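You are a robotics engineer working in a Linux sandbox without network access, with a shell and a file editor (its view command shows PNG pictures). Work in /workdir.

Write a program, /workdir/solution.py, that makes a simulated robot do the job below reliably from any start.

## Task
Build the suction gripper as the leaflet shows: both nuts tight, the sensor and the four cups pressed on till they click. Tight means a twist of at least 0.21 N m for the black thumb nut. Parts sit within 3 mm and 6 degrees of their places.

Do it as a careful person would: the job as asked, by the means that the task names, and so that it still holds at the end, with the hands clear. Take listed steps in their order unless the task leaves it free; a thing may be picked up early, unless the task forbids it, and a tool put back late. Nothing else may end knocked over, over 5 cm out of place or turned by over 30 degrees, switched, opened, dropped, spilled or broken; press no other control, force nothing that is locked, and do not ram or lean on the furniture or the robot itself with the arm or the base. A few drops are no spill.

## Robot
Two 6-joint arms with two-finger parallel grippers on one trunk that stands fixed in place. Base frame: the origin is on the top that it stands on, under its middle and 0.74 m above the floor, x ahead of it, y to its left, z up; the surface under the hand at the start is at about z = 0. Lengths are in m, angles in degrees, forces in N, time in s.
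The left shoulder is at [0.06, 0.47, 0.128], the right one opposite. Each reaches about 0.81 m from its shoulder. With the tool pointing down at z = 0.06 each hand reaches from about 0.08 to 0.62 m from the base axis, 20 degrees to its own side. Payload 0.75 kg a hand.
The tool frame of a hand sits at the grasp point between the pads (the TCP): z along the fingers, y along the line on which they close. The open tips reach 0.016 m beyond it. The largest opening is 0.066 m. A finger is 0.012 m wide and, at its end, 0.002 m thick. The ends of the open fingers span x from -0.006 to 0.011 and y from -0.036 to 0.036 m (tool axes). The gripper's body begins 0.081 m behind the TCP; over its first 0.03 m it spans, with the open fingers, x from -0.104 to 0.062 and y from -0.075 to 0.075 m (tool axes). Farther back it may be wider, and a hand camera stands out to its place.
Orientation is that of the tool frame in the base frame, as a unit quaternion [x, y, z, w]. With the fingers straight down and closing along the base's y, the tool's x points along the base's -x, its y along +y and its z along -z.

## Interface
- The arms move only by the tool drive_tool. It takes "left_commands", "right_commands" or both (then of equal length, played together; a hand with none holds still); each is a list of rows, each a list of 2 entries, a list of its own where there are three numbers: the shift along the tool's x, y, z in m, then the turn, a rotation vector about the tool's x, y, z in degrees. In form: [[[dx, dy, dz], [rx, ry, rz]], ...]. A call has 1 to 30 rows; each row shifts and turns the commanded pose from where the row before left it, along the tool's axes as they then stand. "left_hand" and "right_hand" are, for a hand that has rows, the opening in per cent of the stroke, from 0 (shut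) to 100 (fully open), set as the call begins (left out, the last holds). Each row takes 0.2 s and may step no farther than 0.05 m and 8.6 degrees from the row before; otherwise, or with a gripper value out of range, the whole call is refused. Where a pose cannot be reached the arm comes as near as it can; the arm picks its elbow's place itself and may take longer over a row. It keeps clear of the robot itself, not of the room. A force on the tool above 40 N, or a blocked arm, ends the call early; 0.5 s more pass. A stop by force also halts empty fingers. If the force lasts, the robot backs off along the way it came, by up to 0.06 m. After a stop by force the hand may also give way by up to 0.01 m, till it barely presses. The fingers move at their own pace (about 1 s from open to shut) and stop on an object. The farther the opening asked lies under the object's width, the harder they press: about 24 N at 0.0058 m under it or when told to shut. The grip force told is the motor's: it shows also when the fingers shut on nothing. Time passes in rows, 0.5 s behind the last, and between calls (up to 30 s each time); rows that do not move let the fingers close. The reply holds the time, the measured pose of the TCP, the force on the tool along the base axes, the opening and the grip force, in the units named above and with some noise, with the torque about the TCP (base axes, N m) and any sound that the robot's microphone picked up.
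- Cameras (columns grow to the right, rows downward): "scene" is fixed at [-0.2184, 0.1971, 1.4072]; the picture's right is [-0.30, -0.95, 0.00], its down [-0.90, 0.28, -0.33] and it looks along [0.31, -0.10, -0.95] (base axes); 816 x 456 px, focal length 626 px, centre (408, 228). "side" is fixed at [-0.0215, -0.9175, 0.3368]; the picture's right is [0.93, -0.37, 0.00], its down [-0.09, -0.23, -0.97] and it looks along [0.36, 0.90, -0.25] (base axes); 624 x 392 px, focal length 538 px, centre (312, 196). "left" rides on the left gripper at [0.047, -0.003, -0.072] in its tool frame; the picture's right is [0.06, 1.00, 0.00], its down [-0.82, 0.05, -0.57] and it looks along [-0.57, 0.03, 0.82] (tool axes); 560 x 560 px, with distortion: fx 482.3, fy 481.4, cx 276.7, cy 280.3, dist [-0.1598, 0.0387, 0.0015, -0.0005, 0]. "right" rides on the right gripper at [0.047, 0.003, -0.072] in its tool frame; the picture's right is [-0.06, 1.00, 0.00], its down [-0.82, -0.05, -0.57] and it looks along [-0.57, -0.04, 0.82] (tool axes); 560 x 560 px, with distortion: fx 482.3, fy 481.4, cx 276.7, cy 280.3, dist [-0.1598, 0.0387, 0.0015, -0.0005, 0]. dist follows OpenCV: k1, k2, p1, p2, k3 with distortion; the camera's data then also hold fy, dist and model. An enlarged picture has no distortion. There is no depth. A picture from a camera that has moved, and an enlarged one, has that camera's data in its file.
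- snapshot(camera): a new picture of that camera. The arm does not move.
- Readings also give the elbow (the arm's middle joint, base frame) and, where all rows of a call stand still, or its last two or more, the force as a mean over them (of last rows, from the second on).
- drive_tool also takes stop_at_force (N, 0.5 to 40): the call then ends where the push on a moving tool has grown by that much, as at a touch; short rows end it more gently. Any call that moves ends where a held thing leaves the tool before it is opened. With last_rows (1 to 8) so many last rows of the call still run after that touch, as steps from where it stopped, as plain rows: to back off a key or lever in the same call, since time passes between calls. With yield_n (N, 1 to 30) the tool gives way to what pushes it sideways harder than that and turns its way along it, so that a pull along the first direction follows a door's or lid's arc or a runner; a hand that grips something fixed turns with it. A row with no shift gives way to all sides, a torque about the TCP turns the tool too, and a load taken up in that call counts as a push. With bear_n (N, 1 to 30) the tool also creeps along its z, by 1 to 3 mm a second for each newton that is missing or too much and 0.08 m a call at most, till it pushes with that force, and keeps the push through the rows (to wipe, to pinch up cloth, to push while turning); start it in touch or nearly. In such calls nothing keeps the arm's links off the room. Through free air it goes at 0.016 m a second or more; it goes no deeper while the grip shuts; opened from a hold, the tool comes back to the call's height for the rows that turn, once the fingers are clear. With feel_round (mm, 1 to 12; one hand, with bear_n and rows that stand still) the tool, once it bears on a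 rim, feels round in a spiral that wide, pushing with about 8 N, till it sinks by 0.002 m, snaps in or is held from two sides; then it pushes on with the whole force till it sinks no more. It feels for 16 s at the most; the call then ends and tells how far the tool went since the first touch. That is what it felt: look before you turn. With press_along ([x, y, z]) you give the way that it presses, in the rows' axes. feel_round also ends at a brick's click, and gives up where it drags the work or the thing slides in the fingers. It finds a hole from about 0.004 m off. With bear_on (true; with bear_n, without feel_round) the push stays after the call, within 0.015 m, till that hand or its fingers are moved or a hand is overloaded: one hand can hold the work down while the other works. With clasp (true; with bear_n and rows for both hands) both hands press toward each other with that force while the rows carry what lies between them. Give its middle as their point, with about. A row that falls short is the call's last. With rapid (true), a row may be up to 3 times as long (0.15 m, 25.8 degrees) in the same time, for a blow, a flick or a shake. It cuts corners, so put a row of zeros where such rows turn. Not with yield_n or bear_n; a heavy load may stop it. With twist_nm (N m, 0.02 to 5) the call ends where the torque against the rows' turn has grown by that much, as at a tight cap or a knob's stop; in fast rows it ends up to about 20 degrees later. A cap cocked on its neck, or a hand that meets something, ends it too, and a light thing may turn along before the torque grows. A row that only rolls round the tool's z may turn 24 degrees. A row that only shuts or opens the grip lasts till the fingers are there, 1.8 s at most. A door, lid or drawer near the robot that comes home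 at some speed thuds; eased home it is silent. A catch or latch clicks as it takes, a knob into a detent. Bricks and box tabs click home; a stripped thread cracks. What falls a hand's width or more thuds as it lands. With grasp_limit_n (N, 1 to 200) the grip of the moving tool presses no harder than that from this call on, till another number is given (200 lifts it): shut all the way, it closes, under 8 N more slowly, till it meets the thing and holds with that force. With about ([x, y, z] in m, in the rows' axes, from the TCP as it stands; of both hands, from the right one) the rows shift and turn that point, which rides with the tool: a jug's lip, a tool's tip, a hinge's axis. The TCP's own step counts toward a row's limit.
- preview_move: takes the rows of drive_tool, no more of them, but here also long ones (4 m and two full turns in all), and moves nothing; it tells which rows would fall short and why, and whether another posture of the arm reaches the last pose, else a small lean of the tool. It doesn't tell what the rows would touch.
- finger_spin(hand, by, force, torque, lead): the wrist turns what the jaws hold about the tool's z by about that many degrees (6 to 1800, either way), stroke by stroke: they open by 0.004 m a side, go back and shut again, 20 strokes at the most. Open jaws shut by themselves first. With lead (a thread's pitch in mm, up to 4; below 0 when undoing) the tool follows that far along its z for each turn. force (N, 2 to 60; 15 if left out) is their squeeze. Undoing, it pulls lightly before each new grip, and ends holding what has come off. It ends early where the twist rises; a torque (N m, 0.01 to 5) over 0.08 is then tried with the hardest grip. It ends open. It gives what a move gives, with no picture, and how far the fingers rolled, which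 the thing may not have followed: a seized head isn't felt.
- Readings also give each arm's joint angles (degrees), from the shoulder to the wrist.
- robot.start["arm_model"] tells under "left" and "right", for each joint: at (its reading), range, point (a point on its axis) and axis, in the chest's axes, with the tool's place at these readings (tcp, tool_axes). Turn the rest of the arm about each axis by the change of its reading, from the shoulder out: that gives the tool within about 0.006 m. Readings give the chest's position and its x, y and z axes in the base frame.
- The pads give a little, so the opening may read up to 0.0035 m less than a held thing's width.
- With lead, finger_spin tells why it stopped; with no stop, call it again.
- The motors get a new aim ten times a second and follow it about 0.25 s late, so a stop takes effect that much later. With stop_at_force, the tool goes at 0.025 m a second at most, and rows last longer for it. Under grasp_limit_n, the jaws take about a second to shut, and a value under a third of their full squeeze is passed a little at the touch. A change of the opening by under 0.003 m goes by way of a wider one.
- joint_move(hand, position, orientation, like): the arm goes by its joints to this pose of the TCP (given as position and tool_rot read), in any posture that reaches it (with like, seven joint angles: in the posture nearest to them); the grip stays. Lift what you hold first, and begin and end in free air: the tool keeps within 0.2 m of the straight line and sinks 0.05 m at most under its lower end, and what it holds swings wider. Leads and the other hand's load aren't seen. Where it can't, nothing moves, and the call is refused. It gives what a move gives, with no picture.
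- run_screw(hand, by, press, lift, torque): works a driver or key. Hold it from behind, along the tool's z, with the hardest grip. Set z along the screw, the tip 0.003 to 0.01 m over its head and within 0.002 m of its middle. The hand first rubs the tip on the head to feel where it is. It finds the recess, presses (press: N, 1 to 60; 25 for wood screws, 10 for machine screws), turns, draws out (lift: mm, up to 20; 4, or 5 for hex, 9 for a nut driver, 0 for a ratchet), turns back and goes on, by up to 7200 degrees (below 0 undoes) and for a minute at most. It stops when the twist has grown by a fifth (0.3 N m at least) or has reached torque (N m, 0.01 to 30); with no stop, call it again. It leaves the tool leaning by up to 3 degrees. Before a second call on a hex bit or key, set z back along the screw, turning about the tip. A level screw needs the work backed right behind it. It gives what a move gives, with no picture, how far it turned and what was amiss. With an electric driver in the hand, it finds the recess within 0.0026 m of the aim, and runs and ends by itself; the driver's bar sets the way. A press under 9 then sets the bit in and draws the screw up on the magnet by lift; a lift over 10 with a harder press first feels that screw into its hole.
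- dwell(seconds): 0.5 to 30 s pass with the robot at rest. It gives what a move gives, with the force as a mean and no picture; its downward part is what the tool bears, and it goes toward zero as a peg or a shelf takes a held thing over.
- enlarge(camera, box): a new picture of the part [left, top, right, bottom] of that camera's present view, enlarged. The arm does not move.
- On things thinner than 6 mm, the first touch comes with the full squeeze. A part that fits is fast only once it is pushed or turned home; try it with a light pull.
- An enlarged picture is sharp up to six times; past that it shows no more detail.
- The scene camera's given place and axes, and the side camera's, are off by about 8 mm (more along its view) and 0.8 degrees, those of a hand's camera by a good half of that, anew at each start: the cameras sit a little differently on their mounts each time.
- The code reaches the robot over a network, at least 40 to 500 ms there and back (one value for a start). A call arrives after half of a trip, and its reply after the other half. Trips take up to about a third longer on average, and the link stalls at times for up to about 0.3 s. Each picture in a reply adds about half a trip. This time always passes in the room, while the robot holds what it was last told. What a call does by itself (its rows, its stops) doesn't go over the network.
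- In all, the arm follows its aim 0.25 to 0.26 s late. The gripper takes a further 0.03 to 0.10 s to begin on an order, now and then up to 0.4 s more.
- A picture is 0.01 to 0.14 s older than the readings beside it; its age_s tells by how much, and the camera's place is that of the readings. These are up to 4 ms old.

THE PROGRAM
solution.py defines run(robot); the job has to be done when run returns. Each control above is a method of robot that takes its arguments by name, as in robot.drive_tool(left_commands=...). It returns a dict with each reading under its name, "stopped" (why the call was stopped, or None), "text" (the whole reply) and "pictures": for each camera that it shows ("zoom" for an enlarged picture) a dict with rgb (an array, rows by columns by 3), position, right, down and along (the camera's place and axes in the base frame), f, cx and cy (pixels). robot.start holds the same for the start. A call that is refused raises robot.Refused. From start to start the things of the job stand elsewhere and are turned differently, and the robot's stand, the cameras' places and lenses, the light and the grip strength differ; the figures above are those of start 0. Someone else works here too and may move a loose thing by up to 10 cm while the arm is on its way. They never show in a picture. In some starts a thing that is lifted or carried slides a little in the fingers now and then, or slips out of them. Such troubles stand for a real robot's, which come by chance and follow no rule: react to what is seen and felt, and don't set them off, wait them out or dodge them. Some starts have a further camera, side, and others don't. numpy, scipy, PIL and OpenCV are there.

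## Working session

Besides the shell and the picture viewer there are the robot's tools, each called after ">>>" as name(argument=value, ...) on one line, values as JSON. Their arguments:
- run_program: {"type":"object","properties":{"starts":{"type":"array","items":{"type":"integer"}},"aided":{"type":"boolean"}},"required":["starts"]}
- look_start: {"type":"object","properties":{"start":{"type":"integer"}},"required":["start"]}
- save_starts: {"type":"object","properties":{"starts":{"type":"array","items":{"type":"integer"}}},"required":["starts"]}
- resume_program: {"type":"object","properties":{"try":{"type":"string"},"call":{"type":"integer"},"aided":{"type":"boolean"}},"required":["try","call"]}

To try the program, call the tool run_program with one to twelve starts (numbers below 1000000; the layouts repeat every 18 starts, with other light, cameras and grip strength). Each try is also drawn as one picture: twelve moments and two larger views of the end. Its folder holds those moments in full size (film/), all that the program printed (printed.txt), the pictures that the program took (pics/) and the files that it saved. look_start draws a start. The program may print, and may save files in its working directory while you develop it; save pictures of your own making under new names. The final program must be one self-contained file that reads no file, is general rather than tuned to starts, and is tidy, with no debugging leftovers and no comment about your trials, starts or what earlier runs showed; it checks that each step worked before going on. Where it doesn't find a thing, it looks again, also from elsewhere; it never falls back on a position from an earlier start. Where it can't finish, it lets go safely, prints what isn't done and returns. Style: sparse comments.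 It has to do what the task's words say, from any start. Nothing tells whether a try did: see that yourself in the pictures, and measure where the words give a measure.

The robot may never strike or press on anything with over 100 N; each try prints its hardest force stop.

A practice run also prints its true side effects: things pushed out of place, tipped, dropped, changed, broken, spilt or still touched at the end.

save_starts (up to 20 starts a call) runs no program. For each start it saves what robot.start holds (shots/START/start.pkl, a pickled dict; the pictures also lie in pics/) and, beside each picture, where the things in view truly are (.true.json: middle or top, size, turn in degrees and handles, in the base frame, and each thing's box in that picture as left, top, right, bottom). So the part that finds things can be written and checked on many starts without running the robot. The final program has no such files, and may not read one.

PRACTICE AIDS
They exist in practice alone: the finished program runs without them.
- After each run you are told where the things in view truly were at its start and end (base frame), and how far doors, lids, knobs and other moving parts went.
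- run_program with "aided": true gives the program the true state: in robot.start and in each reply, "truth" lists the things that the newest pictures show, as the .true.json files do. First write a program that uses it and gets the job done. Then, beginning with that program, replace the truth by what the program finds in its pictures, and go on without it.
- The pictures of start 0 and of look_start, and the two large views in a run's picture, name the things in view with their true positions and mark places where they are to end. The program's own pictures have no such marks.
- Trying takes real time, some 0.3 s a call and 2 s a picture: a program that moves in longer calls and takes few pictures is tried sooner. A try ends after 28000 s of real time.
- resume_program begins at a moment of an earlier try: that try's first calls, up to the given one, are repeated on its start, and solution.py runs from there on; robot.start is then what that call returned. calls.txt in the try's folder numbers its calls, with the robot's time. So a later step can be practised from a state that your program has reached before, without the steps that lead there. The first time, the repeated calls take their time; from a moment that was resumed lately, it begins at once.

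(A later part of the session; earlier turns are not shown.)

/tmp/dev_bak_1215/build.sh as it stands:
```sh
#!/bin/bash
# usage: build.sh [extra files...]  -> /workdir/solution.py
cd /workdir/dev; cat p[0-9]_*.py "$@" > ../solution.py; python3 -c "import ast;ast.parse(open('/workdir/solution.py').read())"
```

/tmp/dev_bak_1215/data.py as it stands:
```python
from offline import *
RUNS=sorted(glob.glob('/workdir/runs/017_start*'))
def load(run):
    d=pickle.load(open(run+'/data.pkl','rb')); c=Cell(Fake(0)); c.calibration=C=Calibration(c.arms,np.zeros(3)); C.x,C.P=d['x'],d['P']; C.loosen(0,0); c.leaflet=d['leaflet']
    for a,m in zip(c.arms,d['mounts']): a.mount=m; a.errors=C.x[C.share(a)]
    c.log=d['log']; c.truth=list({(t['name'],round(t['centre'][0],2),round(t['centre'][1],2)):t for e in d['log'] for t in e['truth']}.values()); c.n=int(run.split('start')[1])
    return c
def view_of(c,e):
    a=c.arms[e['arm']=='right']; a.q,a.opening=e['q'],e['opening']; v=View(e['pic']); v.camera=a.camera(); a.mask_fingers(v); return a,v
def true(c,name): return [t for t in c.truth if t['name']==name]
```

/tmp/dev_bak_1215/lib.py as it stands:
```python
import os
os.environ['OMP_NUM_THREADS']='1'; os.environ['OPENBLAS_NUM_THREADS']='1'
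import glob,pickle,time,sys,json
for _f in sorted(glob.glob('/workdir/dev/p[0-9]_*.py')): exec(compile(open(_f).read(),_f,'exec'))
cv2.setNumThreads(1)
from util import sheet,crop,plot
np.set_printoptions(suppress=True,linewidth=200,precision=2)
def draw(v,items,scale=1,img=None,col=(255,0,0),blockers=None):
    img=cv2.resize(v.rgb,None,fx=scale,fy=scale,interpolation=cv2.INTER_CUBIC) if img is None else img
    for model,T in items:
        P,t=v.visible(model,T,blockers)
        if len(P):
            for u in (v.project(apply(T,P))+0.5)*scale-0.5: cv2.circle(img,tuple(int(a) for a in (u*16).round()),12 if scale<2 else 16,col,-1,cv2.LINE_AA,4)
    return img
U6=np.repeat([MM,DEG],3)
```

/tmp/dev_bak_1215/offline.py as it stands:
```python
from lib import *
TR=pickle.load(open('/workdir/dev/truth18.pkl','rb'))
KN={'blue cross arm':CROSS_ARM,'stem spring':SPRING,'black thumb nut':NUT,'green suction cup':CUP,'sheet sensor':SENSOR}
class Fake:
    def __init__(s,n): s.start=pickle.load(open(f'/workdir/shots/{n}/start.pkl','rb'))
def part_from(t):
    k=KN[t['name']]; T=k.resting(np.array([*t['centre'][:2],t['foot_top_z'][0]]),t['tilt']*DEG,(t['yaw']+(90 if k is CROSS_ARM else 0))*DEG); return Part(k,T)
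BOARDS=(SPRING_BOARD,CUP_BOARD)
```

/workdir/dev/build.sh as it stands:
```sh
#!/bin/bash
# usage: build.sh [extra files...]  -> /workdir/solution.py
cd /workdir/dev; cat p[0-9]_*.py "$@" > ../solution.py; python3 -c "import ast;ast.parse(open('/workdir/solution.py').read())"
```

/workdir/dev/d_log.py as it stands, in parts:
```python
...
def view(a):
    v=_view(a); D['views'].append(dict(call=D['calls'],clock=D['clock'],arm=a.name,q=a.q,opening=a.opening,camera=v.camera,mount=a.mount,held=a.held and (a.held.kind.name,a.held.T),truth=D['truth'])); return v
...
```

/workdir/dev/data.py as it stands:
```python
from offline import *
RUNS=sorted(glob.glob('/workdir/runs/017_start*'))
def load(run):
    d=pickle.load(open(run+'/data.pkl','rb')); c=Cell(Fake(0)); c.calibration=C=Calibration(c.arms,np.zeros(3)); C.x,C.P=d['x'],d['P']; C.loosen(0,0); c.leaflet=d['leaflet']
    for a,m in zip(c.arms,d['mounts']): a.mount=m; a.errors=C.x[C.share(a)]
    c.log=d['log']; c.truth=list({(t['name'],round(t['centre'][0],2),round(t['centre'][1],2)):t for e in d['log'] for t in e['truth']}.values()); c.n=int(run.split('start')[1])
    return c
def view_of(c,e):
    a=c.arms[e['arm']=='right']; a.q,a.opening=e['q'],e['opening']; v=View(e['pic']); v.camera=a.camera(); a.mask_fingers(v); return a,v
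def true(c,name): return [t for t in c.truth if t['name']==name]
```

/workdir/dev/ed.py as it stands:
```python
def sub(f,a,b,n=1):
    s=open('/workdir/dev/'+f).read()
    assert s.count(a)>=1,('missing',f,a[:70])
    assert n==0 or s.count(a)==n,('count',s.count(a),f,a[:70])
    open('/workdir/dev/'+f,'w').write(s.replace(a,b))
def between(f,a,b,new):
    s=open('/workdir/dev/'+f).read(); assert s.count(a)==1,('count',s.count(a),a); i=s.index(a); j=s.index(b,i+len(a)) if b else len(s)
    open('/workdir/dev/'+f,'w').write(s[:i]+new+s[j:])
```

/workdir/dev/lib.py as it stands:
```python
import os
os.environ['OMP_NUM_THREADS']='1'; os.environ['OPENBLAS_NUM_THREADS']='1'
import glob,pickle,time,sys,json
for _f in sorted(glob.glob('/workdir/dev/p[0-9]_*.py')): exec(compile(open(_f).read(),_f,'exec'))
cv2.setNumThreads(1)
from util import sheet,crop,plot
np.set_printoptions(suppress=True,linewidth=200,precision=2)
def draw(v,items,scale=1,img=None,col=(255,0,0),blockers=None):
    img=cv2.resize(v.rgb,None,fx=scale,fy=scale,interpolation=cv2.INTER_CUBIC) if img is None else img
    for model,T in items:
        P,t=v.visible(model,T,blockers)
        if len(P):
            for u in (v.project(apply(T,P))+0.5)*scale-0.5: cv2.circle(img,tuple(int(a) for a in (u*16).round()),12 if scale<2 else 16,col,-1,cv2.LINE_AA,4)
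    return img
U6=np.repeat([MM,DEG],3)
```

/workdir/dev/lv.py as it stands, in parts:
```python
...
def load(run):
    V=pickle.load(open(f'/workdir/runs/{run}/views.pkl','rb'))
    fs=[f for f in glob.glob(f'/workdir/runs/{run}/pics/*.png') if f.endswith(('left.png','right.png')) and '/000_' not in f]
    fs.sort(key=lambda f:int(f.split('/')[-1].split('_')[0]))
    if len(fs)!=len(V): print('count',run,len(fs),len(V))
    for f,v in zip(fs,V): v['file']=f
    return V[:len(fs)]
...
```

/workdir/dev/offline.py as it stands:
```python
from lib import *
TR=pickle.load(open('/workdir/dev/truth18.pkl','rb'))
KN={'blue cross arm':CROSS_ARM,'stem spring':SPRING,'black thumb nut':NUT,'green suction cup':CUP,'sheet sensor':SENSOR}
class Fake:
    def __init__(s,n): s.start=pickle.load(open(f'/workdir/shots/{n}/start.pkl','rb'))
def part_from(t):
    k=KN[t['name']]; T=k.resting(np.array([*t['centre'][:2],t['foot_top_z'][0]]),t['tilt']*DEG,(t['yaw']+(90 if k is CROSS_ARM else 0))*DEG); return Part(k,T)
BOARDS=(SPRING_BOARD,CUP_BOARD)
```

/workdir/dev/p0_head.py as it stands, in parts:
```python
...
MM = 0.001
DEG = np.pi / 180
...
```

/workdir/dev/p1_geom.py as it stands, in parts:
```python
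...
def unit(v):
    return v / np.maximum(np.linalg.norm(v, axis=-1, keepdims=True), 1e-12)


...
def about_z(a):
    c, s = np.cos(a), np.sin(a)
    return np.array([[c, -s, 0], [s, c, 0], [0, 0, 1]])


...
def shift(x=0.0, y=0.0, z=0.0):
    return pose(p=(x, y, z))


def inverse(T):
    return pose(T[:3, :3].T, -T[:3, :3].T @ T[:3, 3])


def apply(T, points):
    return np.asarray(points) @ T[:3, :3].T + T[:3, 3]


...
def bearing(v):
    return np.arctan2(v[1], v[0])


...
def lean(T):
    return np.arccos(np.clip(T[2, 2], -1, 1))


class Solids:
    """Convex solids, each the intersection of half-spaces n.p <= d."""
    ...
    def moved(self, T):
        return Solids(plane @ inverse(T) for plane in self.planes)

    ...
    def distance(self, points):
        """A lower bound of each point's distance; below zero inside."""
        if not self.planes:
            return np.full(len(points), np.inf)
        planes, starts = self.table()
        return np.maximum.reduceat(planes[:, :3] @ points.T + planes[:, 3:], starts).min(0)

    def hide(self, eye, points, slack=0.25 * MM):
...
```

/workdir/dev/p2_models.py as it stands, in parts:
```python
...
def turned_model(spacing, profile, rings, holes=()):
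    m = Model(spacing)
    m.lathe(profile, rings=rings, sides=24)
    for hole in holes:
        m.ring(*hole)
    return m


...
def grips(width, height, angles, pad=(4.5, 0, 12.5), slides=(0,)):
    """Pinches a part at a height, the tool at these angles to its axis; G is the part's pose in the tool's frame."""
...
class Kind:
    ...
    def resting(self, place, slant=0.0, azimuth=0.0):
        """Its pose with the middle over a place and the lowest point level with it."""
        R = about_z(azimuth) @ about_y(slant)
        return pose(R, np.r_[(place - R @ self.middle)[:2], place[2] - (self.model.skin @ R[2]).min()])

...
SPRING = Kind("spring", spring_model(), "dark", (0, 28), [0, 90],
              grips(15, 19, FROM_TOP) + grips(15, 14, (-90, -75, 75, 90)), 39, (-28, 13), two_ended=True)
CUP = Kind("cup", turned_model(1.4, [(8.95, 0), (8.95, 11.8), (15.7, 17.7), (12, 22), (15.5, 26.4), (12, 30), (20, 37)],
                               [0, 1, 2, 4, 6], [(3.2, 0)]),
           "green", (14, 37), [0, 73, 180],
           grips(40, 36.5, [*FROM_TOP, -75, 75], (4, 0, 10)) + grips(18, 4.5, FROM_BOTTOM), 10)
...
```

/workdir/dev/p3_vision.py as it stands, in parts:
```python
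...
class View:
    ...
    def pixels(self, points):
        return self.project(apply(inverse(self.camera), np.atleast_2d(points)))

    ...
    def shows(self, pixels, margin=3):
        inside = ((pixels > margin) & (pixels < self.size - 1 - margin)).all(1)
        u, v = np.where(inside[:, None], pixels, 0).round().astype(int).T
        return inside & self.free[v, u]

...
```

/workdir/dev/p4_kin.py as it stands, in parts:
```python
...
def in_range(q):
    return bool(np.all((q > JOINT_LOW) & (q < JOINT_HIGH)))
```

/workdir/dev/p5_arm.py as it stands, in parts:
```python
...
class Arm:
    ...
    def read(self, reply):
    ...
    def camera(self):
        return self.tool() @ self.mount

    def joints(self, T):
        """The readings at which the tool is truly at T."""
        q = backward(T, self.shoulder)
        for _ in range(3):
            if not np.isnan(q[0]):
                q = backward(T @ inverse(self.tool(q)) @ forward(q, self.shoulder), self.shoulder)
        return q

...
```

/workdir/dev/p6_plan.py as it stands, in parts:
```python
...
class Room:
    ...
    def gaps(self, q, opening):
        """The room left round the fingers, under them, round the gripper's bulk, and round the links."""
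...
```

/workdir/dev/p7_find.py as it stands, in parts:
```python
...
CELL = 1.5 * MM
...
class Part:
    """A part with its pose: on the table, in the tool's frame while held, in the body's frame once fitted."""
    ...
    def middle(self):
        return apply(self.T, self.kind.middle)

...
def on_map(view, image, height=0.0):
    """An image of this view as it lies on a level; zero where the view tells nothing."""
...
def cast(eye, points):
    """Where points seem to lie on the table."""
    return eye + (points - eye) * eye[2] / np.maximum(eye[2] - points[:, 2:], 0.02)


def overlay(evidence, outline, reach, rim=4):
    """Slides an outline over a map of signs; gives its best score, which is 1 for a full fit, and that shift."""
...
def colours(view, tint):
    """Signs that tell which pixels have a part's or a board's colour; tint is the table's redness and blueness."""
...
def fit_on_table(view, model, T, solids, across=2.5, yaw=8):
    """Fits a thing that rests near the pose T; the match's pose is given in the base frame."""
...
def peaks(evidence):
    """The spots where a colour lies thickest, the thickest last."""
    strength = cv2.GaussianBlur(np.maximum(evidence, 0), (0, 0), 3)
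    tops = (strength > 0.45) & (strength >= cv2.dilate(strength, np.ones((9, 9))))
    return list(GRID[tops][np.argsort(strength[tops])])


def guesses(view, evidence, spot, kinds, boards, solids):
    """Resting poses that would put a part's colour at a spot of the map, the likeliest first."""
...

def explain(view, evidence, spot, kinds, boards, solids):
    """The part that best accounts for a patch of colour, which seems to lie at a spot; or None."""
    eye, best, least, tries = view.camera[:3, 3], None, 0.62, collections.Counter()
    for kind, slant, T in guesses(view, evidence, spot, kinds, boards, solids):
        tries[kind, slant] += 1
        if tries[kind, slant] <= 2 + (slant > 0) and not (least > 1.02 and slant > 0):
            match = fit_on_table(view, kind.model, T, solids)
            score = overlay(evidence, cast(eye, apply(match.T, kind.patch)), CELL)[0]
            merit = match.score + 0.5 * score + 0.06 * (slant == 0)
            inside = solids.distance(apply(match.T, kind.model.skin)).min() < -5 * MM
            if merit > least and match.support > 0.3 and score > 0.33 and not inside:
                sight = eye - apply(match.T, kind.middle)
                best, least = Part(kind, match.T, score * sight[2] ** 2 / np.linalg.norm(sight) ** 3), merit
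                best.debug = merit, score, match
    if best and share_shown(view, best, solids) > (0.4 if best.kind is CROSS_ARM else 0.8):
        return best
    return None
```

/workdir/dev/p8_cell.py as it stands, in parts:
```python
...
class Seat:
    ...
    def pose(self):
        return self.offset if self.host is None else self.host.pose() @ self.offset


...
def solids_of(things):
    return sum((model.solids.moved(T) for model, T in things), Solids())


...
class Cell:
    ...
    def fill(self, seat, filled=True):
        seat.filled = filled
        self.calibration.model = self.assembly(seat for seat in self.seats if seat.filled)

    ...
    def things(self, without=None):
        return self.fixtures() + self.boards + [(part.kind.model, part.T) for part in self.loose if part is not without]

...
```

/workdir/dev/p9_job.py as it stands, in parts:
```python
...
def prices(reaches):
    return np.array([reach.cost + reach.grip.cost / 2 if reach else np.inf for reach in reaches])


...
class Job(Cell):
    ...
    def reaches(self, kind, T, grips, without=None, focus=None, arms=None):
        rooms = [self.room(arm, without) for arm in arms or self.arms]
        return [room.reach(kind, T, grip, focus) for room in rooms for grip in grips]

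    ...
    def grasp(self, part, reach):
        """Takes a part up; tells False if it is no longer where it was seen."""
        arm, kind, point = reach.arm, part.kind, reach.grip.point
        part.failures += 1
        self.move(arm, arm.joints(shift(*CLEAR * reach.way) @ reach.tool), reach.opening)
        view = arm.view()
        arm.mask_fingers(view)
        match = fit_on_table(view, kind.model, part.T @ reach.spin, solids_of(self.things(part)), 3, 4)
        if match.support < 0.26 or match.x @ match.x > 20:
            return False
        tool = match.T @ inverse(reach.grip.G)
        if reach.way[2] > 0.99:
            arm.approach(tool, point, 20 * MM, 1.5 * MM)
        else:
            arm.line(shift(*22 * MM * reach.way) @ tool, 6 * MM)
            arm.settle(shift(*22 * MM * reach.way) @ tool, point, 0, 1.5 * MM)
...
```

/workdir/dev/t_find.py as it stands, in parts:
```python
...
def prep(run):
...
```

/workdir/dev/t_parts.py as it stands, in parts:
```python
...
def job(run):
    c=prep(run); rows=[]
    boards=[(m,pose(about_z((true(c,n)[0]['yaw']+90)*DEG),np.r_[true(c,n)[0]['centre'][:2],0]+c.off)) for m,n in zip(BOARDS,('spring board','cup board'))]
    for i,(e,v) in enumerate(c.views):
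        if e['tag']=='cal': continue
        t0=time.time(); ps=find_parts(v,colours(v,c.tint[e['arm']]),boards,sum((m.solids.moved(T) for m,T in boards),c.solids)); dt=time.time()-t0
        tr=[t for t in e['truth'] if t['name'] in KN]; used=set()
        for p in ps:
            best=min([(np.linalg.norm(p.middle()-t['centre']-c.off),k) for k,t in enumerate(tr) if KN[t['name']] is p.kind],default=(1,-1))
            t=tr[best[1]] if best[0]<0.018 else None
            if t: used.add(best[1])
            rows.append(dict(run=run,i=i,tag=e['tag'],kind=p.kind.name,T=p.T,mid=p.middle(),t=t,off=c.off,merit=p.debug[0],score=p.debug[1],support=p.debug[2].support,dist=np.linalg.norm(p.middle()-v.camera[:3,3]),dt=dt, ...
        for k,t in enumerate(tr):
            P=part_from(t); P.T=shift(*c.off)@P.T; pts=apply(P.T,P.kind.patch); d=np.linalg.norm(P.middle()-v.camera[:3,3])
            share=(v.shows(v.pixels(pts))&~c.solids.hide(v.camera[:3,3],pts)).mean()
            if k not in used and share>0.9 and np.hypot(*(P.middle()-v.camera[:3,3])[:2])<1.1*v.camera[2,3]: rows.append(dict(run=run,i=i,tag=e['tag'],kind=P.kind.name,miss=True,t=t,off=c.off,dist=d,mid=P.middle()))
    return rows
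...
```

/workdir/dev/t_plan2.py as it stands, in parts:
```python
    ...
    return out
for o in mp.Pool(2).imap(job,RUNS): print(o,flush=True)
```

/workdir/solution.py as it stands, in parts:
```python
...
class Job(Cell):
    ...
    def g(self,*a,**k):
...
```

View /workdir/pics/a.png

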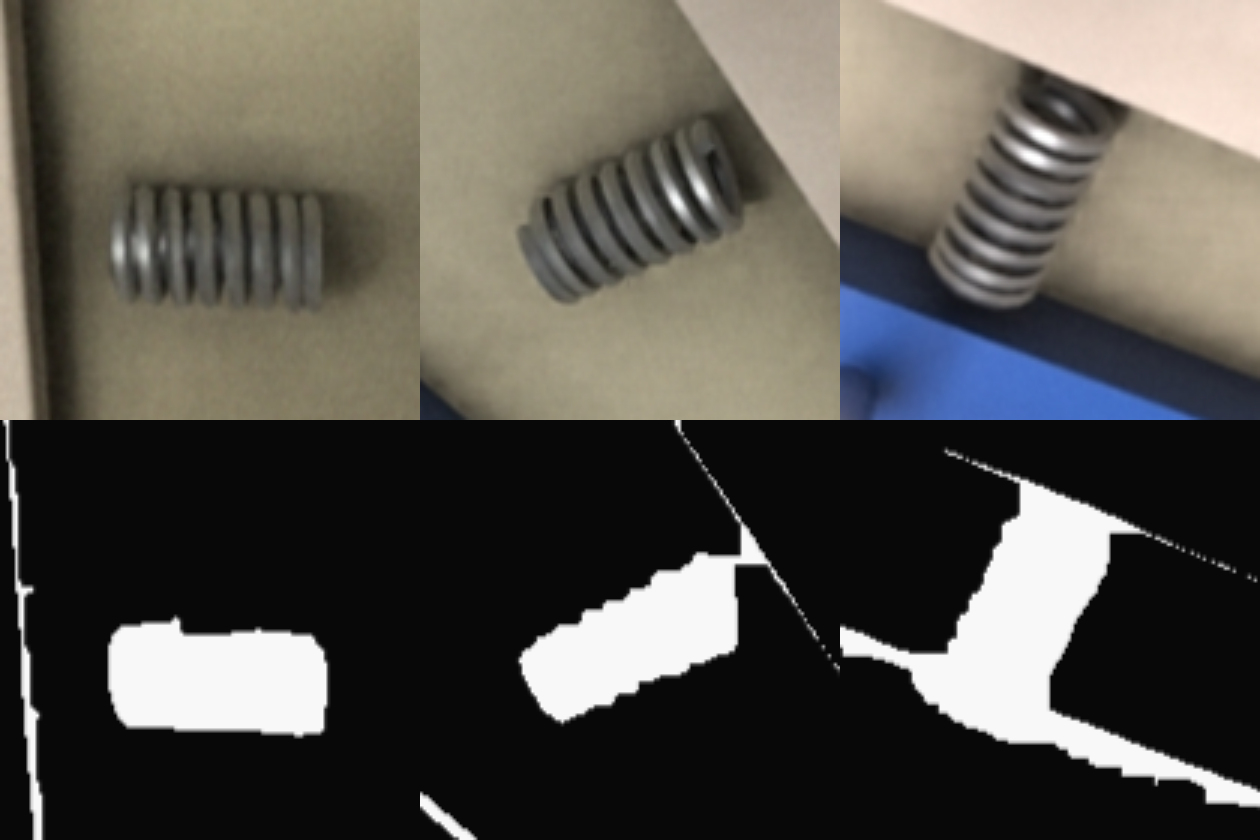

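```bash
cd /workdir/dev; cat > t4.py <<'E'
from t_find import *
import copy,os
class Coil(Model):
    def outline(self, eye):
        points, tangents = super().outline(eye)
        if abs(unit(eye)[2]) > self.lim:
            return points, tangents
        return np.vstack([points, self.wire[0]]), np.vstack([tangents, self.wire[1]])
def coil(w,N,hand=1,ends=True,lim=0.75,n=20):
    m=copy.copy(SPRING.model); m.__class__=Coil; m.lim=lim
    t=np.arange(N*n)/n; a=hand*2*np.pi*t; out=np.c_[np.cos(a),np.sin(a),0*a]; p=(28-w)/N
    P=np.vstack([7.1*out+np.outer(p*t+z,Z) for z in (0,w)])*MM; Tn=unit(hand*np.cross(Z,out)*2*np.pi*7.1+p*Z)
    m.wire=P,np.vstack([Tn,Tn]); return m
if not os.path.exists('/tmp/ly.pkl'):
  S=[]
  for n in (19,20,31,34,35):
    c=prep(f'/workdir/runs/017_start{n}')
    for i,(e,v) in enumerate(c.views):
        for t in e['truth']:
            if t['name']=='spring' and 60<t['tilt']<120:
                P=part_from(t); mid=np.r_[(P.middle()+c.off)[:2],0.0071]
                if v.shows(v.pixels(apply(shift(*c.off)@P.T,SPRING.patch))).all() and not c.solids.hide(v.camera[:3,3],mid[None])[0] and np.linalg.norm(mid-v.camera[:3,3])<0.5:
                    v.fields={}; S.append((n,i,v,mid,t))
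  pickle.dump(S,open('/tmp/ly.pkl','wb'))
S=pickle.load(open('/tmp/ly.pkl','rb'))
print(S[0][4])
models=dict(tube=SPRING.model,c17=coil(1.7,7),c22=coil(2.2,7),L=coil(1.7,7,-1),c8=coil(1.6,8),c6=coil(1.8,6))
for n,i,v,mid,t in S:
    ms=[fit_on_table(v,coil(1.7,7),SPRING.resting(mid*(1,1,0),np.pi/2,a*DEG),Solids(),4) for a in range(0,180,15)]
    m0=max(ms,key=lambda m:m.score); az=bearing(m0.T[:3,2]); T=SPRING.resting(apply(m0.T,SPRING.middle)*(1,1,0),np.pi/2,az)
    out=f"{n} {i} d{np.linalg.norm(mid-v.camera[:3,3]):.2f} c{abs(unit(v.camera[:3,3]-mid)@T[:3,2]):.2f} "
    for k,mo in models.items():
        m=fit_on_table(v,mo,T,Solids()); d=(apply(m.T,SPRING.middle)-mid)@T[:3,[2,1]]/MM
        out+=f"| {k} {m.support:.2f} {d[0]:4.1f} {d[1]:4.1f} {bearing(m.T[:3,2])/DEG%180:3.0f}"
    print(out,flush=True)
E
time python3 t4.py
```

```text
Traceback (most recent call last):
  File "/workdir/dev/t4.py", line 26, in <module>
    print(S[0][4])
          ~^^^
IndexError: list index out of range

real	0m29.549s
user	0m10.787s
sys	0m18.481s
```

```bash
cd /workdir/dev; grep -n "KN" offline.py | head -2; rm /tmp/ly.pkl; sed -i "s/t\['name'\]=='spring' and/KN.get(t['name']) is SPRING and/" t4.py; time python3 t4.py
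```

```text
3:KN={'blue cross arm':CROSS_ARM,'stem spring':SPRING,'black thumb nut':NUT,'green suction cup':CUP,'sheet sensor':SENSOR}
7:    k=KN[t['name']]; T=k.resting(np.array([*t['centre'][:2],t['foot_top_z'][0]]),t['tilt']*DEG,(t['yaw']+(90 if k is CROSS_ARM else 0))*DEG); return Part(k,T)
{'name': 'stem spring', 'centre': [0.229, 0.393, 0.007], 'size': [0.015, 0.015, 0.028], 'yaw': 179.0, 'tilt': 90, 'foot_top_z': [-0.003, 0.017]}
19 10 d0.31 c0.15 | tube 0.36 -1.7 -3.1  88| c17 0.33 -1.8 -2.9  89| c22 0.32 -1.6 -2.9  88| L 0.30 -1.2 -3.3  88| c8 0.33 -1.7 -2.9  88| c6 0.32 -1.9 -2.9  89
19 33 d0.19 c0.09 | tube 0.36 -1.6 -3.7  87| c17 0.35 -1.7 -3.9  87| c22 0.33 -1.6 -3.8  87| L 0.32 -1.5 -3.9  87| c8 0.33 -1.5 -3.3  87| c6 0.32 -1.6 -3.5  87
19 34 d0.20 c0.20 | tube 0.37 -3.6 -4.1  90| c17 0.37 -2.7 -4.0  87| c22 0.39 -3.6 -3.9  90| L 0.38 -3.6 -4.2  89| c8 0.39 -2.5 -3.8  87| c6 0.36 -3.5 -4.4  89
20 9 d0.36 c0.20 | tube 0.34 -0.6 -3.6  74| c17 0.34 -0.1 -3.7  75| c22 0.34  0.2 -3.6  76| L 0.29 -0.3 -3.8  74| c8 0.34  0.1 -3.7  75| c6 0.32 -0.3 -3.6  75
20 11 d0.40 c0.07 | tube 0.33 -11.2  0.3  73| c17 0.28 -11.5 -0.4  77| c22 0.28 -11.4 -0.2  76| L 0.26 -11.4  0.0  72| c8 0.27 -11.4 -0.3  78| c6 0.29 -11.4 -0.3  77
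20 32 d0.19 c0.06 | tube 0.43 -8.8 -3.4  81| c17 0.34 -8.7 -3.3  80| c22 0.33 -8.7 -3.2  80| L 0.33 -11.1 -3.6  79| c8 0.34 -11.0 -3.6  78| c6 0.35 -8.8 -3.4  80
31 9 d0.37 c0.35 | tube 0.46 -0.6  1.1  85| c17 0.42 -0.5  1.0  84| c22 0.43 -0.6  1.0  84| L 0.42 -0.6  1.0  84| c8 0.38 -0.4  0.9  84| c6 0.42 -0.6  1.0  84
31 27 d0.19 c0.25 | tube 0.35 -3.0 -0.2  83| c17 0.35  0.0  1.2  87| c22 0.33 -0.1  1.1  87| L 0.32  0.2  1.4  87| c8 0.34  0.1  0.2  87| c6 0.32 -3.2 -1.5  82
34 3 d0.46 c0.78 | tube 0.24 -5.8  8.2  72| c17 0.24 -5.8  8.2  72| c22 0.24 -5.8  8.2  72| L 0.24 -5.8  8.2  72| c8 0.24 -5.8  8.2  72| c6 0.24 -5.8  8.2  72
34 9 d0.42 c0.06 | tube 0.46 -7.4  4.7 177| c17 0.33 -7.4  4.6 177| c22 0.32 -7.4  4.6 176| L 0.34 -7.4  4.7 178| c8 0.32 -7.4  4.6 176| c6 0.33 -7.4  4.6 177
34 27 d0.19 c0.45 | tube 0.31  1.4  4.1  90| c17 0.36  1.1  3.6  87| c22 0.36 -0.1  4.0  89| L 0.31  1.5  3.8  92| c8 0.41 -0.4  4.0  89| c6 0.34  1.2  3.9  89
34 29 d0.23 c0.43 | tube 0.32  1.3  4.4  91| c17 0.41  1.2  3.6  91| c22 0.40  1.3  3.8  90| L 0.36  1.5  4.2  92| c8 0.36  1.4  4.2  91| c6 0.36  1.3  4.3  91
35 8 d0.46 c0.68 | tube 0.37 -5.2 -8.5 171| c17 0.33 -5.2 -8.7 171| c22 0.33 -5.0 -8.7 171| L 0.31 -5.0 -8.7 171| c8 0.33 -5.1 -8.7 171| c6 0.33 -5.1 -8.7 171
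35 14 d0.42 c0.60 | tube 0.45 -1.0  1.0  80| c17 0.37 -1.1  1.0  81| c22 0.36 -1.1  1.0  81| L 0.37 -1.1  1.0  81| c8 0.37 -1.1  1.0  81| c6 0.36 -1.1  1.0  80
35 24 d0.47 c0.91 | tube 0.23  0.0 -1.7  72| c17 0.23  0.0 -1.7  72| c22 0.23  0.0 -1.7  72| L 0.23  0.0 -1.7  72| c8 0.23  0.0 -1.7  72| c6 0.23  0.0 -1.7  72
35 27 d0.19 c0.32 | tube 0.40  0.2  0.6  83| c17 0.41 -0.3 -0.3  82| c22 0.39 -0.3 -0.3  82| L 0.37 -0.2 -0.4  82| c8 0.41  0.3  0.8  82| c6 0.37  0.0  0.4  83
35 28 d0.24 c0.56 | tube 0.36 -0.6  0.7  82| c17 0.40  0.5  0.6  82| c22 0.38 -2.1  0.5  83| L 0.39  0.2  0.5  82| c8 0.40  0.3  0.5  81| c6 0.40 -0.4  0.6  81
35 32 d0.33 c0.82 | tube 0.42 -1.8 -0.1  83| c17 0.42 -1.8 -0.1  83| c22 0.42 -1.8 -0.1  83| L 0.42 -1.8 -0.1  83| c8 0.42 -1.8 -0.1  83| c6 0.42 -1.8 -0.1  83
real	1m11.127s
user	0m58.496s
sys	0m11.936s
```

```bash
cd /workdir/dev; cat > t5.py <<'E'
from t_find import *
import copy,os,lib
exec(open('t4.py').read().split("if not os.path")[0].split('import copy,os')[1])
if not os.path.exists('/tmp/ly2.pkl'):
  S=[]
  for n in (19,20,31,34,35):
    c=prep(f'/workdir/runs/017_start{n}')
    boards=[(k,pose(about_z((true(c,n)[0]['yaw']+90)*DEG),np.r_[true(c,n)[0]['centre'][:2],0]+c.off)) for k,n in enumerate(('spring board','cup board'))]
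    sol=sum((BOARDS[k].solids.moved(T) for k,T in boards),c.solids)
    for i,(e,v) in enumerate(c.views):
        for t in e['truth']:
            if KN.get(t['name']) is SPRING and 60<t['tilt']<120:
                P=part_from(t); mid=np.r_[(P.middle()+c.off)[:2],0.0071]
                if v.shows(v.pixels(apply(shift(*c.off)@P.T,SPRING.patch))).all() and not c.solids.hide(v.camera[:3,3],mid[None])[0] and np.linalg.norm(mid-v.camera[:3,3])<0.44:
                    v.fields={}; S.append((n,i,v,mid,on_map(v,colours(v,c.tint[e['arm']])['dark']),boards,sol.planes))
  pickle.dump(S,open('/tmp/ly2.pkl','wb'))
S=pickle.load(open('/tmp/ly2.pkl','rb'))
old=turned_model(1.0, [(7.15, 0), (7.15, 28)], [0, 1], [(5.35, 0), (5.35, 28)])
tube=SPRING.model; co=coil(1.7,7)
for n,i,v,mid,ev,boards,sol in S:
    boards=[(BOARDS[k],T) for k,T in boards]; sol=Solids(sol); SPRING.model=tube
    spot=min(peaks(ev),key=lambda s:np.linalg.norm(s-cast(v.camera[:3,3],mid[None])[0]))
    G=[g for g in guesses(v,ev,spot,[SPRING],boards,sol) if g[1]>0][:3]
    out=f"{n} {i} d{np.linalg.norm(mid-v.camera[:3,3]):.2f} "
    if G: out+=f"g{overlay(ev, cast(v.camera[:3,3], apply(G[0][2], SPRING.patch)), CELL)[0]:.2f} "
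    for k,mo,ac in (('old',old,2.5),('tube',tube,2.5),('t1',tube,1.0),('c1',co,1.0)):
        R=[]
        for _,_,T in G:
            m=fit_on_table(v,mo,T,sol,ac); sc=overlay(ev, cast(v.camera[:3,3], apply(m.T, SPRING.patch)), CELL)[0]; R.append((m.score+.5*sc,m,sc))
        if not R: continue
        me,m,sc=max(R,key=lambda r:r[0]); d=(apply(m.T,SPRING.middle)-mid)[:2]/MM
        out+=f"| {k} {me:.2f} {m.support:.2f} {sc:.2f} {d[0]:4.1f} {d[1]:4.1f} {bearing(m.T[:3,2])/DEG%180:3.0f}"
    print(out,flush=True)
E
time python3 t5.py
```

```text
19 10 d0.31 g0.56 | old 0.64 0.38 0.56  3.4 -1.5  86| tube 0.65 0.38 0.57  3.0 -1.4  89| t1 0.60 0.33 0.56  3.3  0.3  86| c1 0.54 0.27 0.56  3.1  0.4  86
19 33 d0.19 g0.57 | old 0.60 0.38 0.52  3.1 -5.3  90| tube 0.64 0.36 0.57  3.7 -1.8  87| t1 0.60 0.36 0.57  3.8 -1.7  87| c1 0.60 0.35 0.57  3.7 -1.7  87
19 34 d0.20 g0.56 | old 0.53 0.35 0.44  3.5 -7.3  88| tube 0.65 0.39 0.55  4.1 -3.8  90| t1 0.61 0.36 0.56  3.2 -2.2  87| c1 0.65 0.37 0.58  3.3 -1.6  89
20 9 d0.36 g0.59 | old 0.66 0.35 0.66  2.5 -3.7  75| tube 0.63 0.34 0.61  3.2 -1.6  74| t1 0.64 0.36 0.67  3.8 -2.3  78| c1 0.61 0.34 0.61  3.3 -1.0  74
20 11 d0.40 g0.63 | old 0.57 0.34 0.53  1.8  5.2  78| tube 0.67 0.35 0.67  0.6  0.4  80| t1 0.62 0.32 0.66 -0.3  0.7  74| c1 0.55 0.26 0.63  1.1  0.2  82
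20 32 d0.19 g0.58 | old 0.61 0.30 0.65  4.8  2.5  76| tube 0.54 0.45 0.31  1.6 -9.1  81| t1 0.72 0.42 0.66  5.3  0.5  80| c1 0.60 0.30 0.64  5.1 -1.5  80
31 9 d0.37 g0.68 | old 0.77 0.40 0.75 -0.6  2.6  84| tube 0.81 0.46 0.70 -1.2 -0.4  85| t1 0.80 0.46 0.71 -1.3  0.0  84| c1 0.76 0.42 0.71 -1.2  0.1  84
31 27 d0.19 g0.62 | old 0.56 0.35 0.50 -1.7 -4.3  82| tube 0.60 0.36 0.55 -1.3 -2.5  83| t1 0.60 0.32 0.59 -0.7  0.2  89| c1 0.62 0.34 0.60 -1.0  0.1  88
34 9 d0.42 g0.75 | old 0.72 0.36 0.74 -2.7 -2.5  97| tube 0.80 0.43 0.76 -4.9 -1.1  88| t1 0.78 0.46 0.72 -5.1 -2.9  89| c1 0.65 0.33 0.73 -5.2 -3.0  89
34 27 d0.19 g0.74 | old 0.71 0.34 0.77 -3.6  0.1  88| tube 0.66 0.30 0.75 -3.9  0.4  90| t1 0.71 0.35 0.76 -3.7 -2.1  88| c1 0.71 0.37 0.75 -3.6 -1.3  88
34 29 d0.23 g0.76 | old 0.73 0.37 0.77 -3.5 -0.6  91| tube 0.70 0.33 0.77 -4.2  0.6  90| t1 0.69 0.33 0.77 -3.5 -0.5  89| c1 0.71 0.35 0.76 -3.6 -2.2  90
35 14 d0.42 g0.54 | old 0.87 0.61 0.59 -1.1 -0.2  82| tube 0.83 0.56 0.58 -1.2 -1.3  81| t1 0.75 0.50 0.58 -1.3 -3.1  82| c1 0.64 0.40 0.58 -1.2 -2.9  81
35 27 d0.19 g0.62 | old 0.72 0.41 0.62 -1.1  1.6  85| tube 0.72 0.41 0.65 -0.2  0.1  83| t1 0.71 0.40 0.63 -0.7  0.5  83| c1 0.71 0.41 0.65 -0.0  0.2  83
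35 28 d0.24 g0.55 | old 0.74 0.48 0.58 -0.0  1.0  82| tube 0.72 0.44 0.58 -0.5 -1.2  82| t1 0.70 0.44 0.58 -0.2 -2.1  82| c1 0.73 0.47 0.58 -0.1 -2.2  82
35 32 d0.33 g0.67 | old 0.49 0.20 0.61 -30.6 62.6  81| tube 0.41 0.23 0.47 -32.1 54.5  88| t1 0.43 0.17 0.61 -30.5 62.0  82| c1 0.43 0.17 0.61 -30.5 62.0  82
real	0m48.272s
user	0m37.315s
sys	0m10.804s
```

```bash
cd /workdir/dev; python3 - <<'E'
from ed import *
f='p7_find.py'
between(f,'def explain(','    if best and share_shown','''def explain(view, evidence, spot, kinds, boards, solids):
    """The part that best accounts for a patch of colour, which seems to lie at a spot; or None."""
    eye, best, least, tries = view.camera[:3, 3], None, 0, collections.Counter()
    for kind, slant, T in guesses(view, evidence, spot, kinds, boards, solids):
        tries[kind, slant] += 1
        if tries[kind, slant] <= 2 + (slant > 0) and not (least > 1.02 and slant > 0):
            match = fit_on_table(view, kind.model, T, solids, 1.3 if kind is SPRING and tries[kind, slant] == 1 else 2.5)
            score = overlay(evidence, cast(eye, apply(match.T, kind.patch)), CELL)[0]
            merit, bonus = match.score + 0.5 * score, 0.06 * (slant == 0)
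            inside = solids.distance(apply(match.T, kind.model.skin)).min() < -5 * MM
            if merit > max(least - bonus, 0.555) and match.support > 0.28 and score > 0.33 and not inside:
                sight = eye - apply(match.T, kind.middle)
                best, least = Part(kind, match.T, score * sight[2] ** 2 / np.linalg.norm(sight) ** 3), merit + bonus
''')
sub('p9_job.py','solids_of(self.things(part)), 3, 4)','solids_of(self.things(part)), 2.5, 4)')
sub('offline.py',"t['foot_top_z'][0]]","max(t['foot_top_z'][0],0)]")
sub('t_parts.py',"merit=p.debug[0],score=p.debug[1],support=p.debug[2].support","merit=0,score=p.quality,support=0")
sub('t_plan2.py',"imap(job,RUNS)","imap(job,RUNS[-2:])")
E
time python3 t_plan2.py
```

```text
== 16 <l -30 c0.3 t30 l0>; <l -30 c0.4 t30 l0>; <l -30 c0.5 t30 l0>; None; 
== 17 <l -30 c0.1 t30 l0>; <l -30 c0.2 t30 l0>; <l -30 c0.3 t30 l0>; <l 75 c2.4 t15 l90>-><l 75 c0.2 t15 l90> <l -40 c1.1 t50 l90>; 
real	1m3.704s
user	1m20.463s
sys	0m36.779s
```

```bash
cd /workdir/dev; sed -i 's/    j.loose=\[part_from(t) for t in c.truth if t\[.name.\] in KN\]/&\n    for p in j.loose: p.T=shift(*c.off)@p.T/' t_plan2.py; cat > t3.py <<'E'
from t_find import *
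for run in RUNS[-2:]:
    c=prep(run); j=Job(Fake(0)); j.arms,j.calibration,j.leaflet=c.arms,c.calibration,c.leaflet
    j.boards=[(m,pose(about_z((true(c,n)[0]['yaw']+90)*DEG),np.r_[true(c,n)[0]['centre'][:2],0]+c.off)) for m,n in zip(BOARDS,('spring board','cup board'))]
    j.loose=[part_from(t) for t in c.truth if KN.get(t['name']) in(SPRING,CUP)]
    for p in j.loose: p.T=shift(*c.off)@p.T
    for s in j.seats[:5]: j.fill(s)
    p=[p for p in j.loose if p.kind is SPRING and lean(p.T)>1][0]; j.loose=[q for q in j.loose if q.kind is CUP or q is p]
    print(p.T[:3,2],p.middle(),c.off,[t for t in c.truth if KN.get(t['name']) is SPRING and t['tilt']>50][:1])
    print(prices(j.reaches(SPRING,p.T,SPRING.grips,p)))
    room=j.room(j.arms[0],p)
    for g in SPRING.grips[-4:]:
        for sp in SPRING.spins:
            tool=p.T@sp@inverse(g.G)
            if tool[2,2]<-.3 and abs(tool[2,1])<.05:
                q=j.arms[0].joints(tool); print(round(g.angle/DEG),in_range(q),room.gaps(q,0.025)/MM)
E
python3 t3.py
```

```text
[-1.    0.05  0.  ] [0.26 0.24 0.01] [-0.  0.  0.] [{'name': 'stem spring', 'centre': [0.264, 0.237, 0.007], 'size': [0.015, 0.015, 0.028], 'yaw': 177.0, 'tilt': 90, 'foot_top_z': [-0.003, 0.017]}]
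[inf inf inf inf inf inf inf inf inf inf inf inf inf inf inf inf inf inf inf inf inf inf inf inf inf inf inf inf inf inf inf inf inf inf]
-90 True [-1.    4.89 64.6  37.3 ]
-90 True [-0.71  4.89 64.59 37.48]
-75 True [-1.57  3.69 63.81 38.24]
-75 True [-1.    3.7  55.91 35.21]
75 True [-1.21  4.08 63.81 38.38]
75 True [-0.64  4.09 55.16 34.41]
90 True [-0.71  4.89 64.59 37.48]
90 True [-1.    4.89 64.6  37.3 ]
[ 0.99 -0.16  0.  ] [0.29 0.19 0.01] [-0.01  0.    0.  ] [{'name': 'stem spring', 'centre': [0.295, 0.189, 0.007], 'size': [0.015, 0.015, 0.028], 'yaw': -9.0, 'tilt': 90, 'foot_top_z': [-0.003, 0.017]}]
[inf inf inf inf inf inf inf inf inf inf inf inf inf inf inf inf inf inf inf inf inf inf inf inf inf inf inf inf inf inf inf inf inf inf]
-90 True [-2.54  4.9  22.12 34.77]
-90 True [-2.55  4.9  22.12 34.15]
-75 True [-2.58  3.7  21.75 29.94]
-75 True [-2.54  3.7  25.89 36.54]
75 True [-2.55  4.09 21.75 28.84]
75 True [-2.53  4.09 27.16 36.77]
90 True [-2.55  4.9  22.12 34.15]
90 True [-2.54  4.9  22.12 34.77]
```

```bash
cd /workdir/dev; sed -i 's/(90 if k is CROSS_ARM else 0)/(90 if k in (CROSS_ARM,SPRING) else 0)/' offline.py; sed -i 's/imap(job,RUNS\[-2:\])/imap(job,RUNS[:2]+RUNS[-3:])/' t_plan2.py; time python3 t_plan2.py; ./build.sh d_log.py; python3 -m pyflakes ../solution.py 2>&1 | head
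```

```text
== 1 <l -40 c0.4 t40 l0>; <l -30 c0.3 t30 l0>; <l -30 c0.4 t30 l0>; <l 60 c1.0 t30 l90>-><l 60 c0.9 t60 l0> <l -30 c0.1 t30 l0>; 
== 2 <r -30 c0.8 t30 l0>; <l -30 c0.2 t30 l0>; <l -30 c0.2 t30 l0>; <l 60 c0.5 t30 l90>-><l 60 c0.9 t60 l0> <l -30 c0.2 t30 l0>; 
== 13 <l -30 c0.1 t30 l0>; <l -30 c0.1 t30 l0>; <l -30 c0.3 t30 l0>; <l -40 c1.2 t50 l90>; 
== 16 <l -30 c0.3 t30 l0>; <l -30 c0.4 t30 l0>; <l -30 c0.4 t30 l0>; <r -40 c3.3 t50 l90>; 
== 17 <l -30 c0.1 t30 l0>; <l -30 c0.2 t30 l0>; <l -30 c0.3 t30 l0>; <l -75 c0.5 t15 l90>-><l -75 c0.3 t15 l90> <l -40 c1.1 t50 l90>; 
python3.13: No module named pyflakes
real	1m29.194s
user	2m35.199s
sys	0m7.626s
```

```bash
cd /workdir/dev; cat > chk.py <<'E'
import ast,builtins,sys
src=open('/workdir/solution.py').read(); t=ast.parse(src)
names={n.id for n in ast.walk(t) if isinstance(n,ast.Name) and isinstance(n.ctx,ast.Store)}|{n.name for n in ast.walk(t) if isinstance(n,(ast.FunctionDef,ast.ClassDef))}|{a.arg for n in ast.walk(t) if isinstance(n,ast.arguments) for a in n.args+n.kwonlyargs+[x for x in(n.vararg,n.kwarg) if x]}|{(a.asname or a.name).split('.')[0] for n in ast.walk(t) if isinstance(n,(ast.Import,ast.ImportFrom)) for a in n.names}|{n.name for n in ast.walk(t) if isinstance(n,ast.ExceptHandler)}
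loads={n.id for n in ast.walk(t) if isinstance(n,ast.Name) and isinstance(n.ctx,ast.Load)}
print('undefined',loads-names-set(dir(builtins)))
attrs={n.attr for n in ast.walk(t) if isinstance(n,ast.Attribute) and isinstance(n.ctx,ast.Load)}
stored={n.attr for n in ast.walk(t) if isinstance(n,ast.Attribute) and isinstance(n.ctx,ast.Store)}
own={n.attr for n in ast.walk(t) if isinstance(n,ast.Attribute) and isinstance(n.value,ast.Name) and n.value.id in('self','arm','seat','kind','part','other','view','match','job')}
print('unknown attrs',own-stored-names)
print('unused',(names|stored)-loads-attrs-{'_',None})
E
python3 chk.py; cd ..; python3 -c "
import solution" ; rm -f log.txt; sed -n '/def grasp/,/def sight/p' dev/p9_job.py
```

```text
undefined set()
unknown attrs set()
unused {'X', 'persistent_id', 'wrap', 'persistent_load', 'optimize', 'sums', 'sys', '__getattr__', '__init__', '__add__', 'said', 'ndimage', 'io'}
    def grasp(self, part, reach):
        """Takes a part up; tells False if it is no longer where it was seen."""
        arm, kind, point = reach.arm, part.kind, reach.grip.point
        part.failures += 1
        self.move(arm, arm.joints(shift(*CLEAR * reach.way) @ reach.tool), reach.opening)
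        view = arm.view()
        arm.mask_fingers(view)
        match = fit_on_table(view, kind.model, part.T @ reach.spin, solids_of(self.things(part)), 2.5, 4)
        if match.support < 0.26 or match.x @ match.x > 20:
            return False
        tool = match.T @ inverse(reach.grip.G)
        if reach.way[2] > 0.99:
            arm.approach(tool, point, 20 * MM, 1.5 * MM)
        else:
            arm.line(shift(*22 * MM * reach.way) @ tool, 6 * MM)
            arm.settle(shift(*22 * MM * reach.way) @ tool, point, 0, 1.5 * MM)
        arm.stroke(tool, point, 1.5 * MM * reach.way, 3 * MM, learn=0.5)
        if np.linalg.norm(arm.settle(tool, point, 0, 1 * MM, tries=4)) > 4.5 * MM:
            self.draw_back(arm, reach.way)
            raise Trouble("something is in the way of the fingers")
        arm.relax(3, opening=0, grasp_limit_n=200)
        if not -4.5 * MM < arm.opening - reach.grip.width < 2 * MM:
            self.let_go(arm, reach.opening, reach.way)
            raise Trouble("the fingers did not close on it")
        self.loose.remove(part)
        # The closing fingers centre the part and square it between them.
        error = shift(*-point) @ inverse(arm.tool()) @ tool @ shift(*point)
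        arm.held = Part(kind, nudge(reach.grip.G, difference(error, np.eye(4)) * (1, 0, 1, 0, 1, 0), point))
        arm.grip = reach.grip
        self.draw_back(arm, reach.way)
        self.check_hold(arm, arm.view())
        return True

    def draw_back(self, arm, way=Z, length=CLEAR):
        if way[2] > 0.99:
            arm.stroke(arm.tool(), PAD, length * way, 4 * MM)
        else:
            arm.line(shift(*length * way) @ arm.tool(), 4 * MM)

    def let_go(self, arm, opening, way=Z):
        arm.rest(2, opening=opening)
        arm.held = None
        self.draw_back(arm, way)

    def check_hold(self, arm, view):
        if arm.opening < arm.grip.width / 3:
            raise Trouble("it has slipped out")
        if not arm.see_held(view):
            raise Trouble("it has shifted in the fingers")

    def put(self, reach):
        """Sets the held part on the table."""
        arm, kind, T = reach.arm, reach.arm.held.kind, reach.tool @ reach.grip.G
        self.move(arm, arm.joints(shift(*CLEAR * reach.way) @ reach.tool))
        arm.see_held(arm.view())
        tool = T @ inverse(arm.held.T)
        arm.approach(tool, PAD, 6 * MM, 2.5 * MM)
        arm.stroke(tool, PAD, -1.5 * MM * Z, 1.5 * MM)
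        self.loose.append(Part(kind, T))
        self.let_go(arm, reach.opening, reach.way)

    def set_aside(self, arm):
        kind = arm.held.kind
        spots = self.free_spots(Part(kind, arm.tool() @ arm.held.T))
        for arm.held.T, slant in itertools.product((arm.held.T, arm.grip.G), kind.leans):
            drops = [drop for spot in spots for attitude in kind.attitudes(8) if attitude[0] == slant
                     for drop in self.reaches(kind, kind.resting(spot, *attitude), [arm.grip._replace(G=arm.held.T)], arms=[arm])]
            if any(drops):
                return self.put(cheapest(drops, "the table"))
        raise Trouble("no place to set it down")

    def sight(self, arm, seat, free=True):
```

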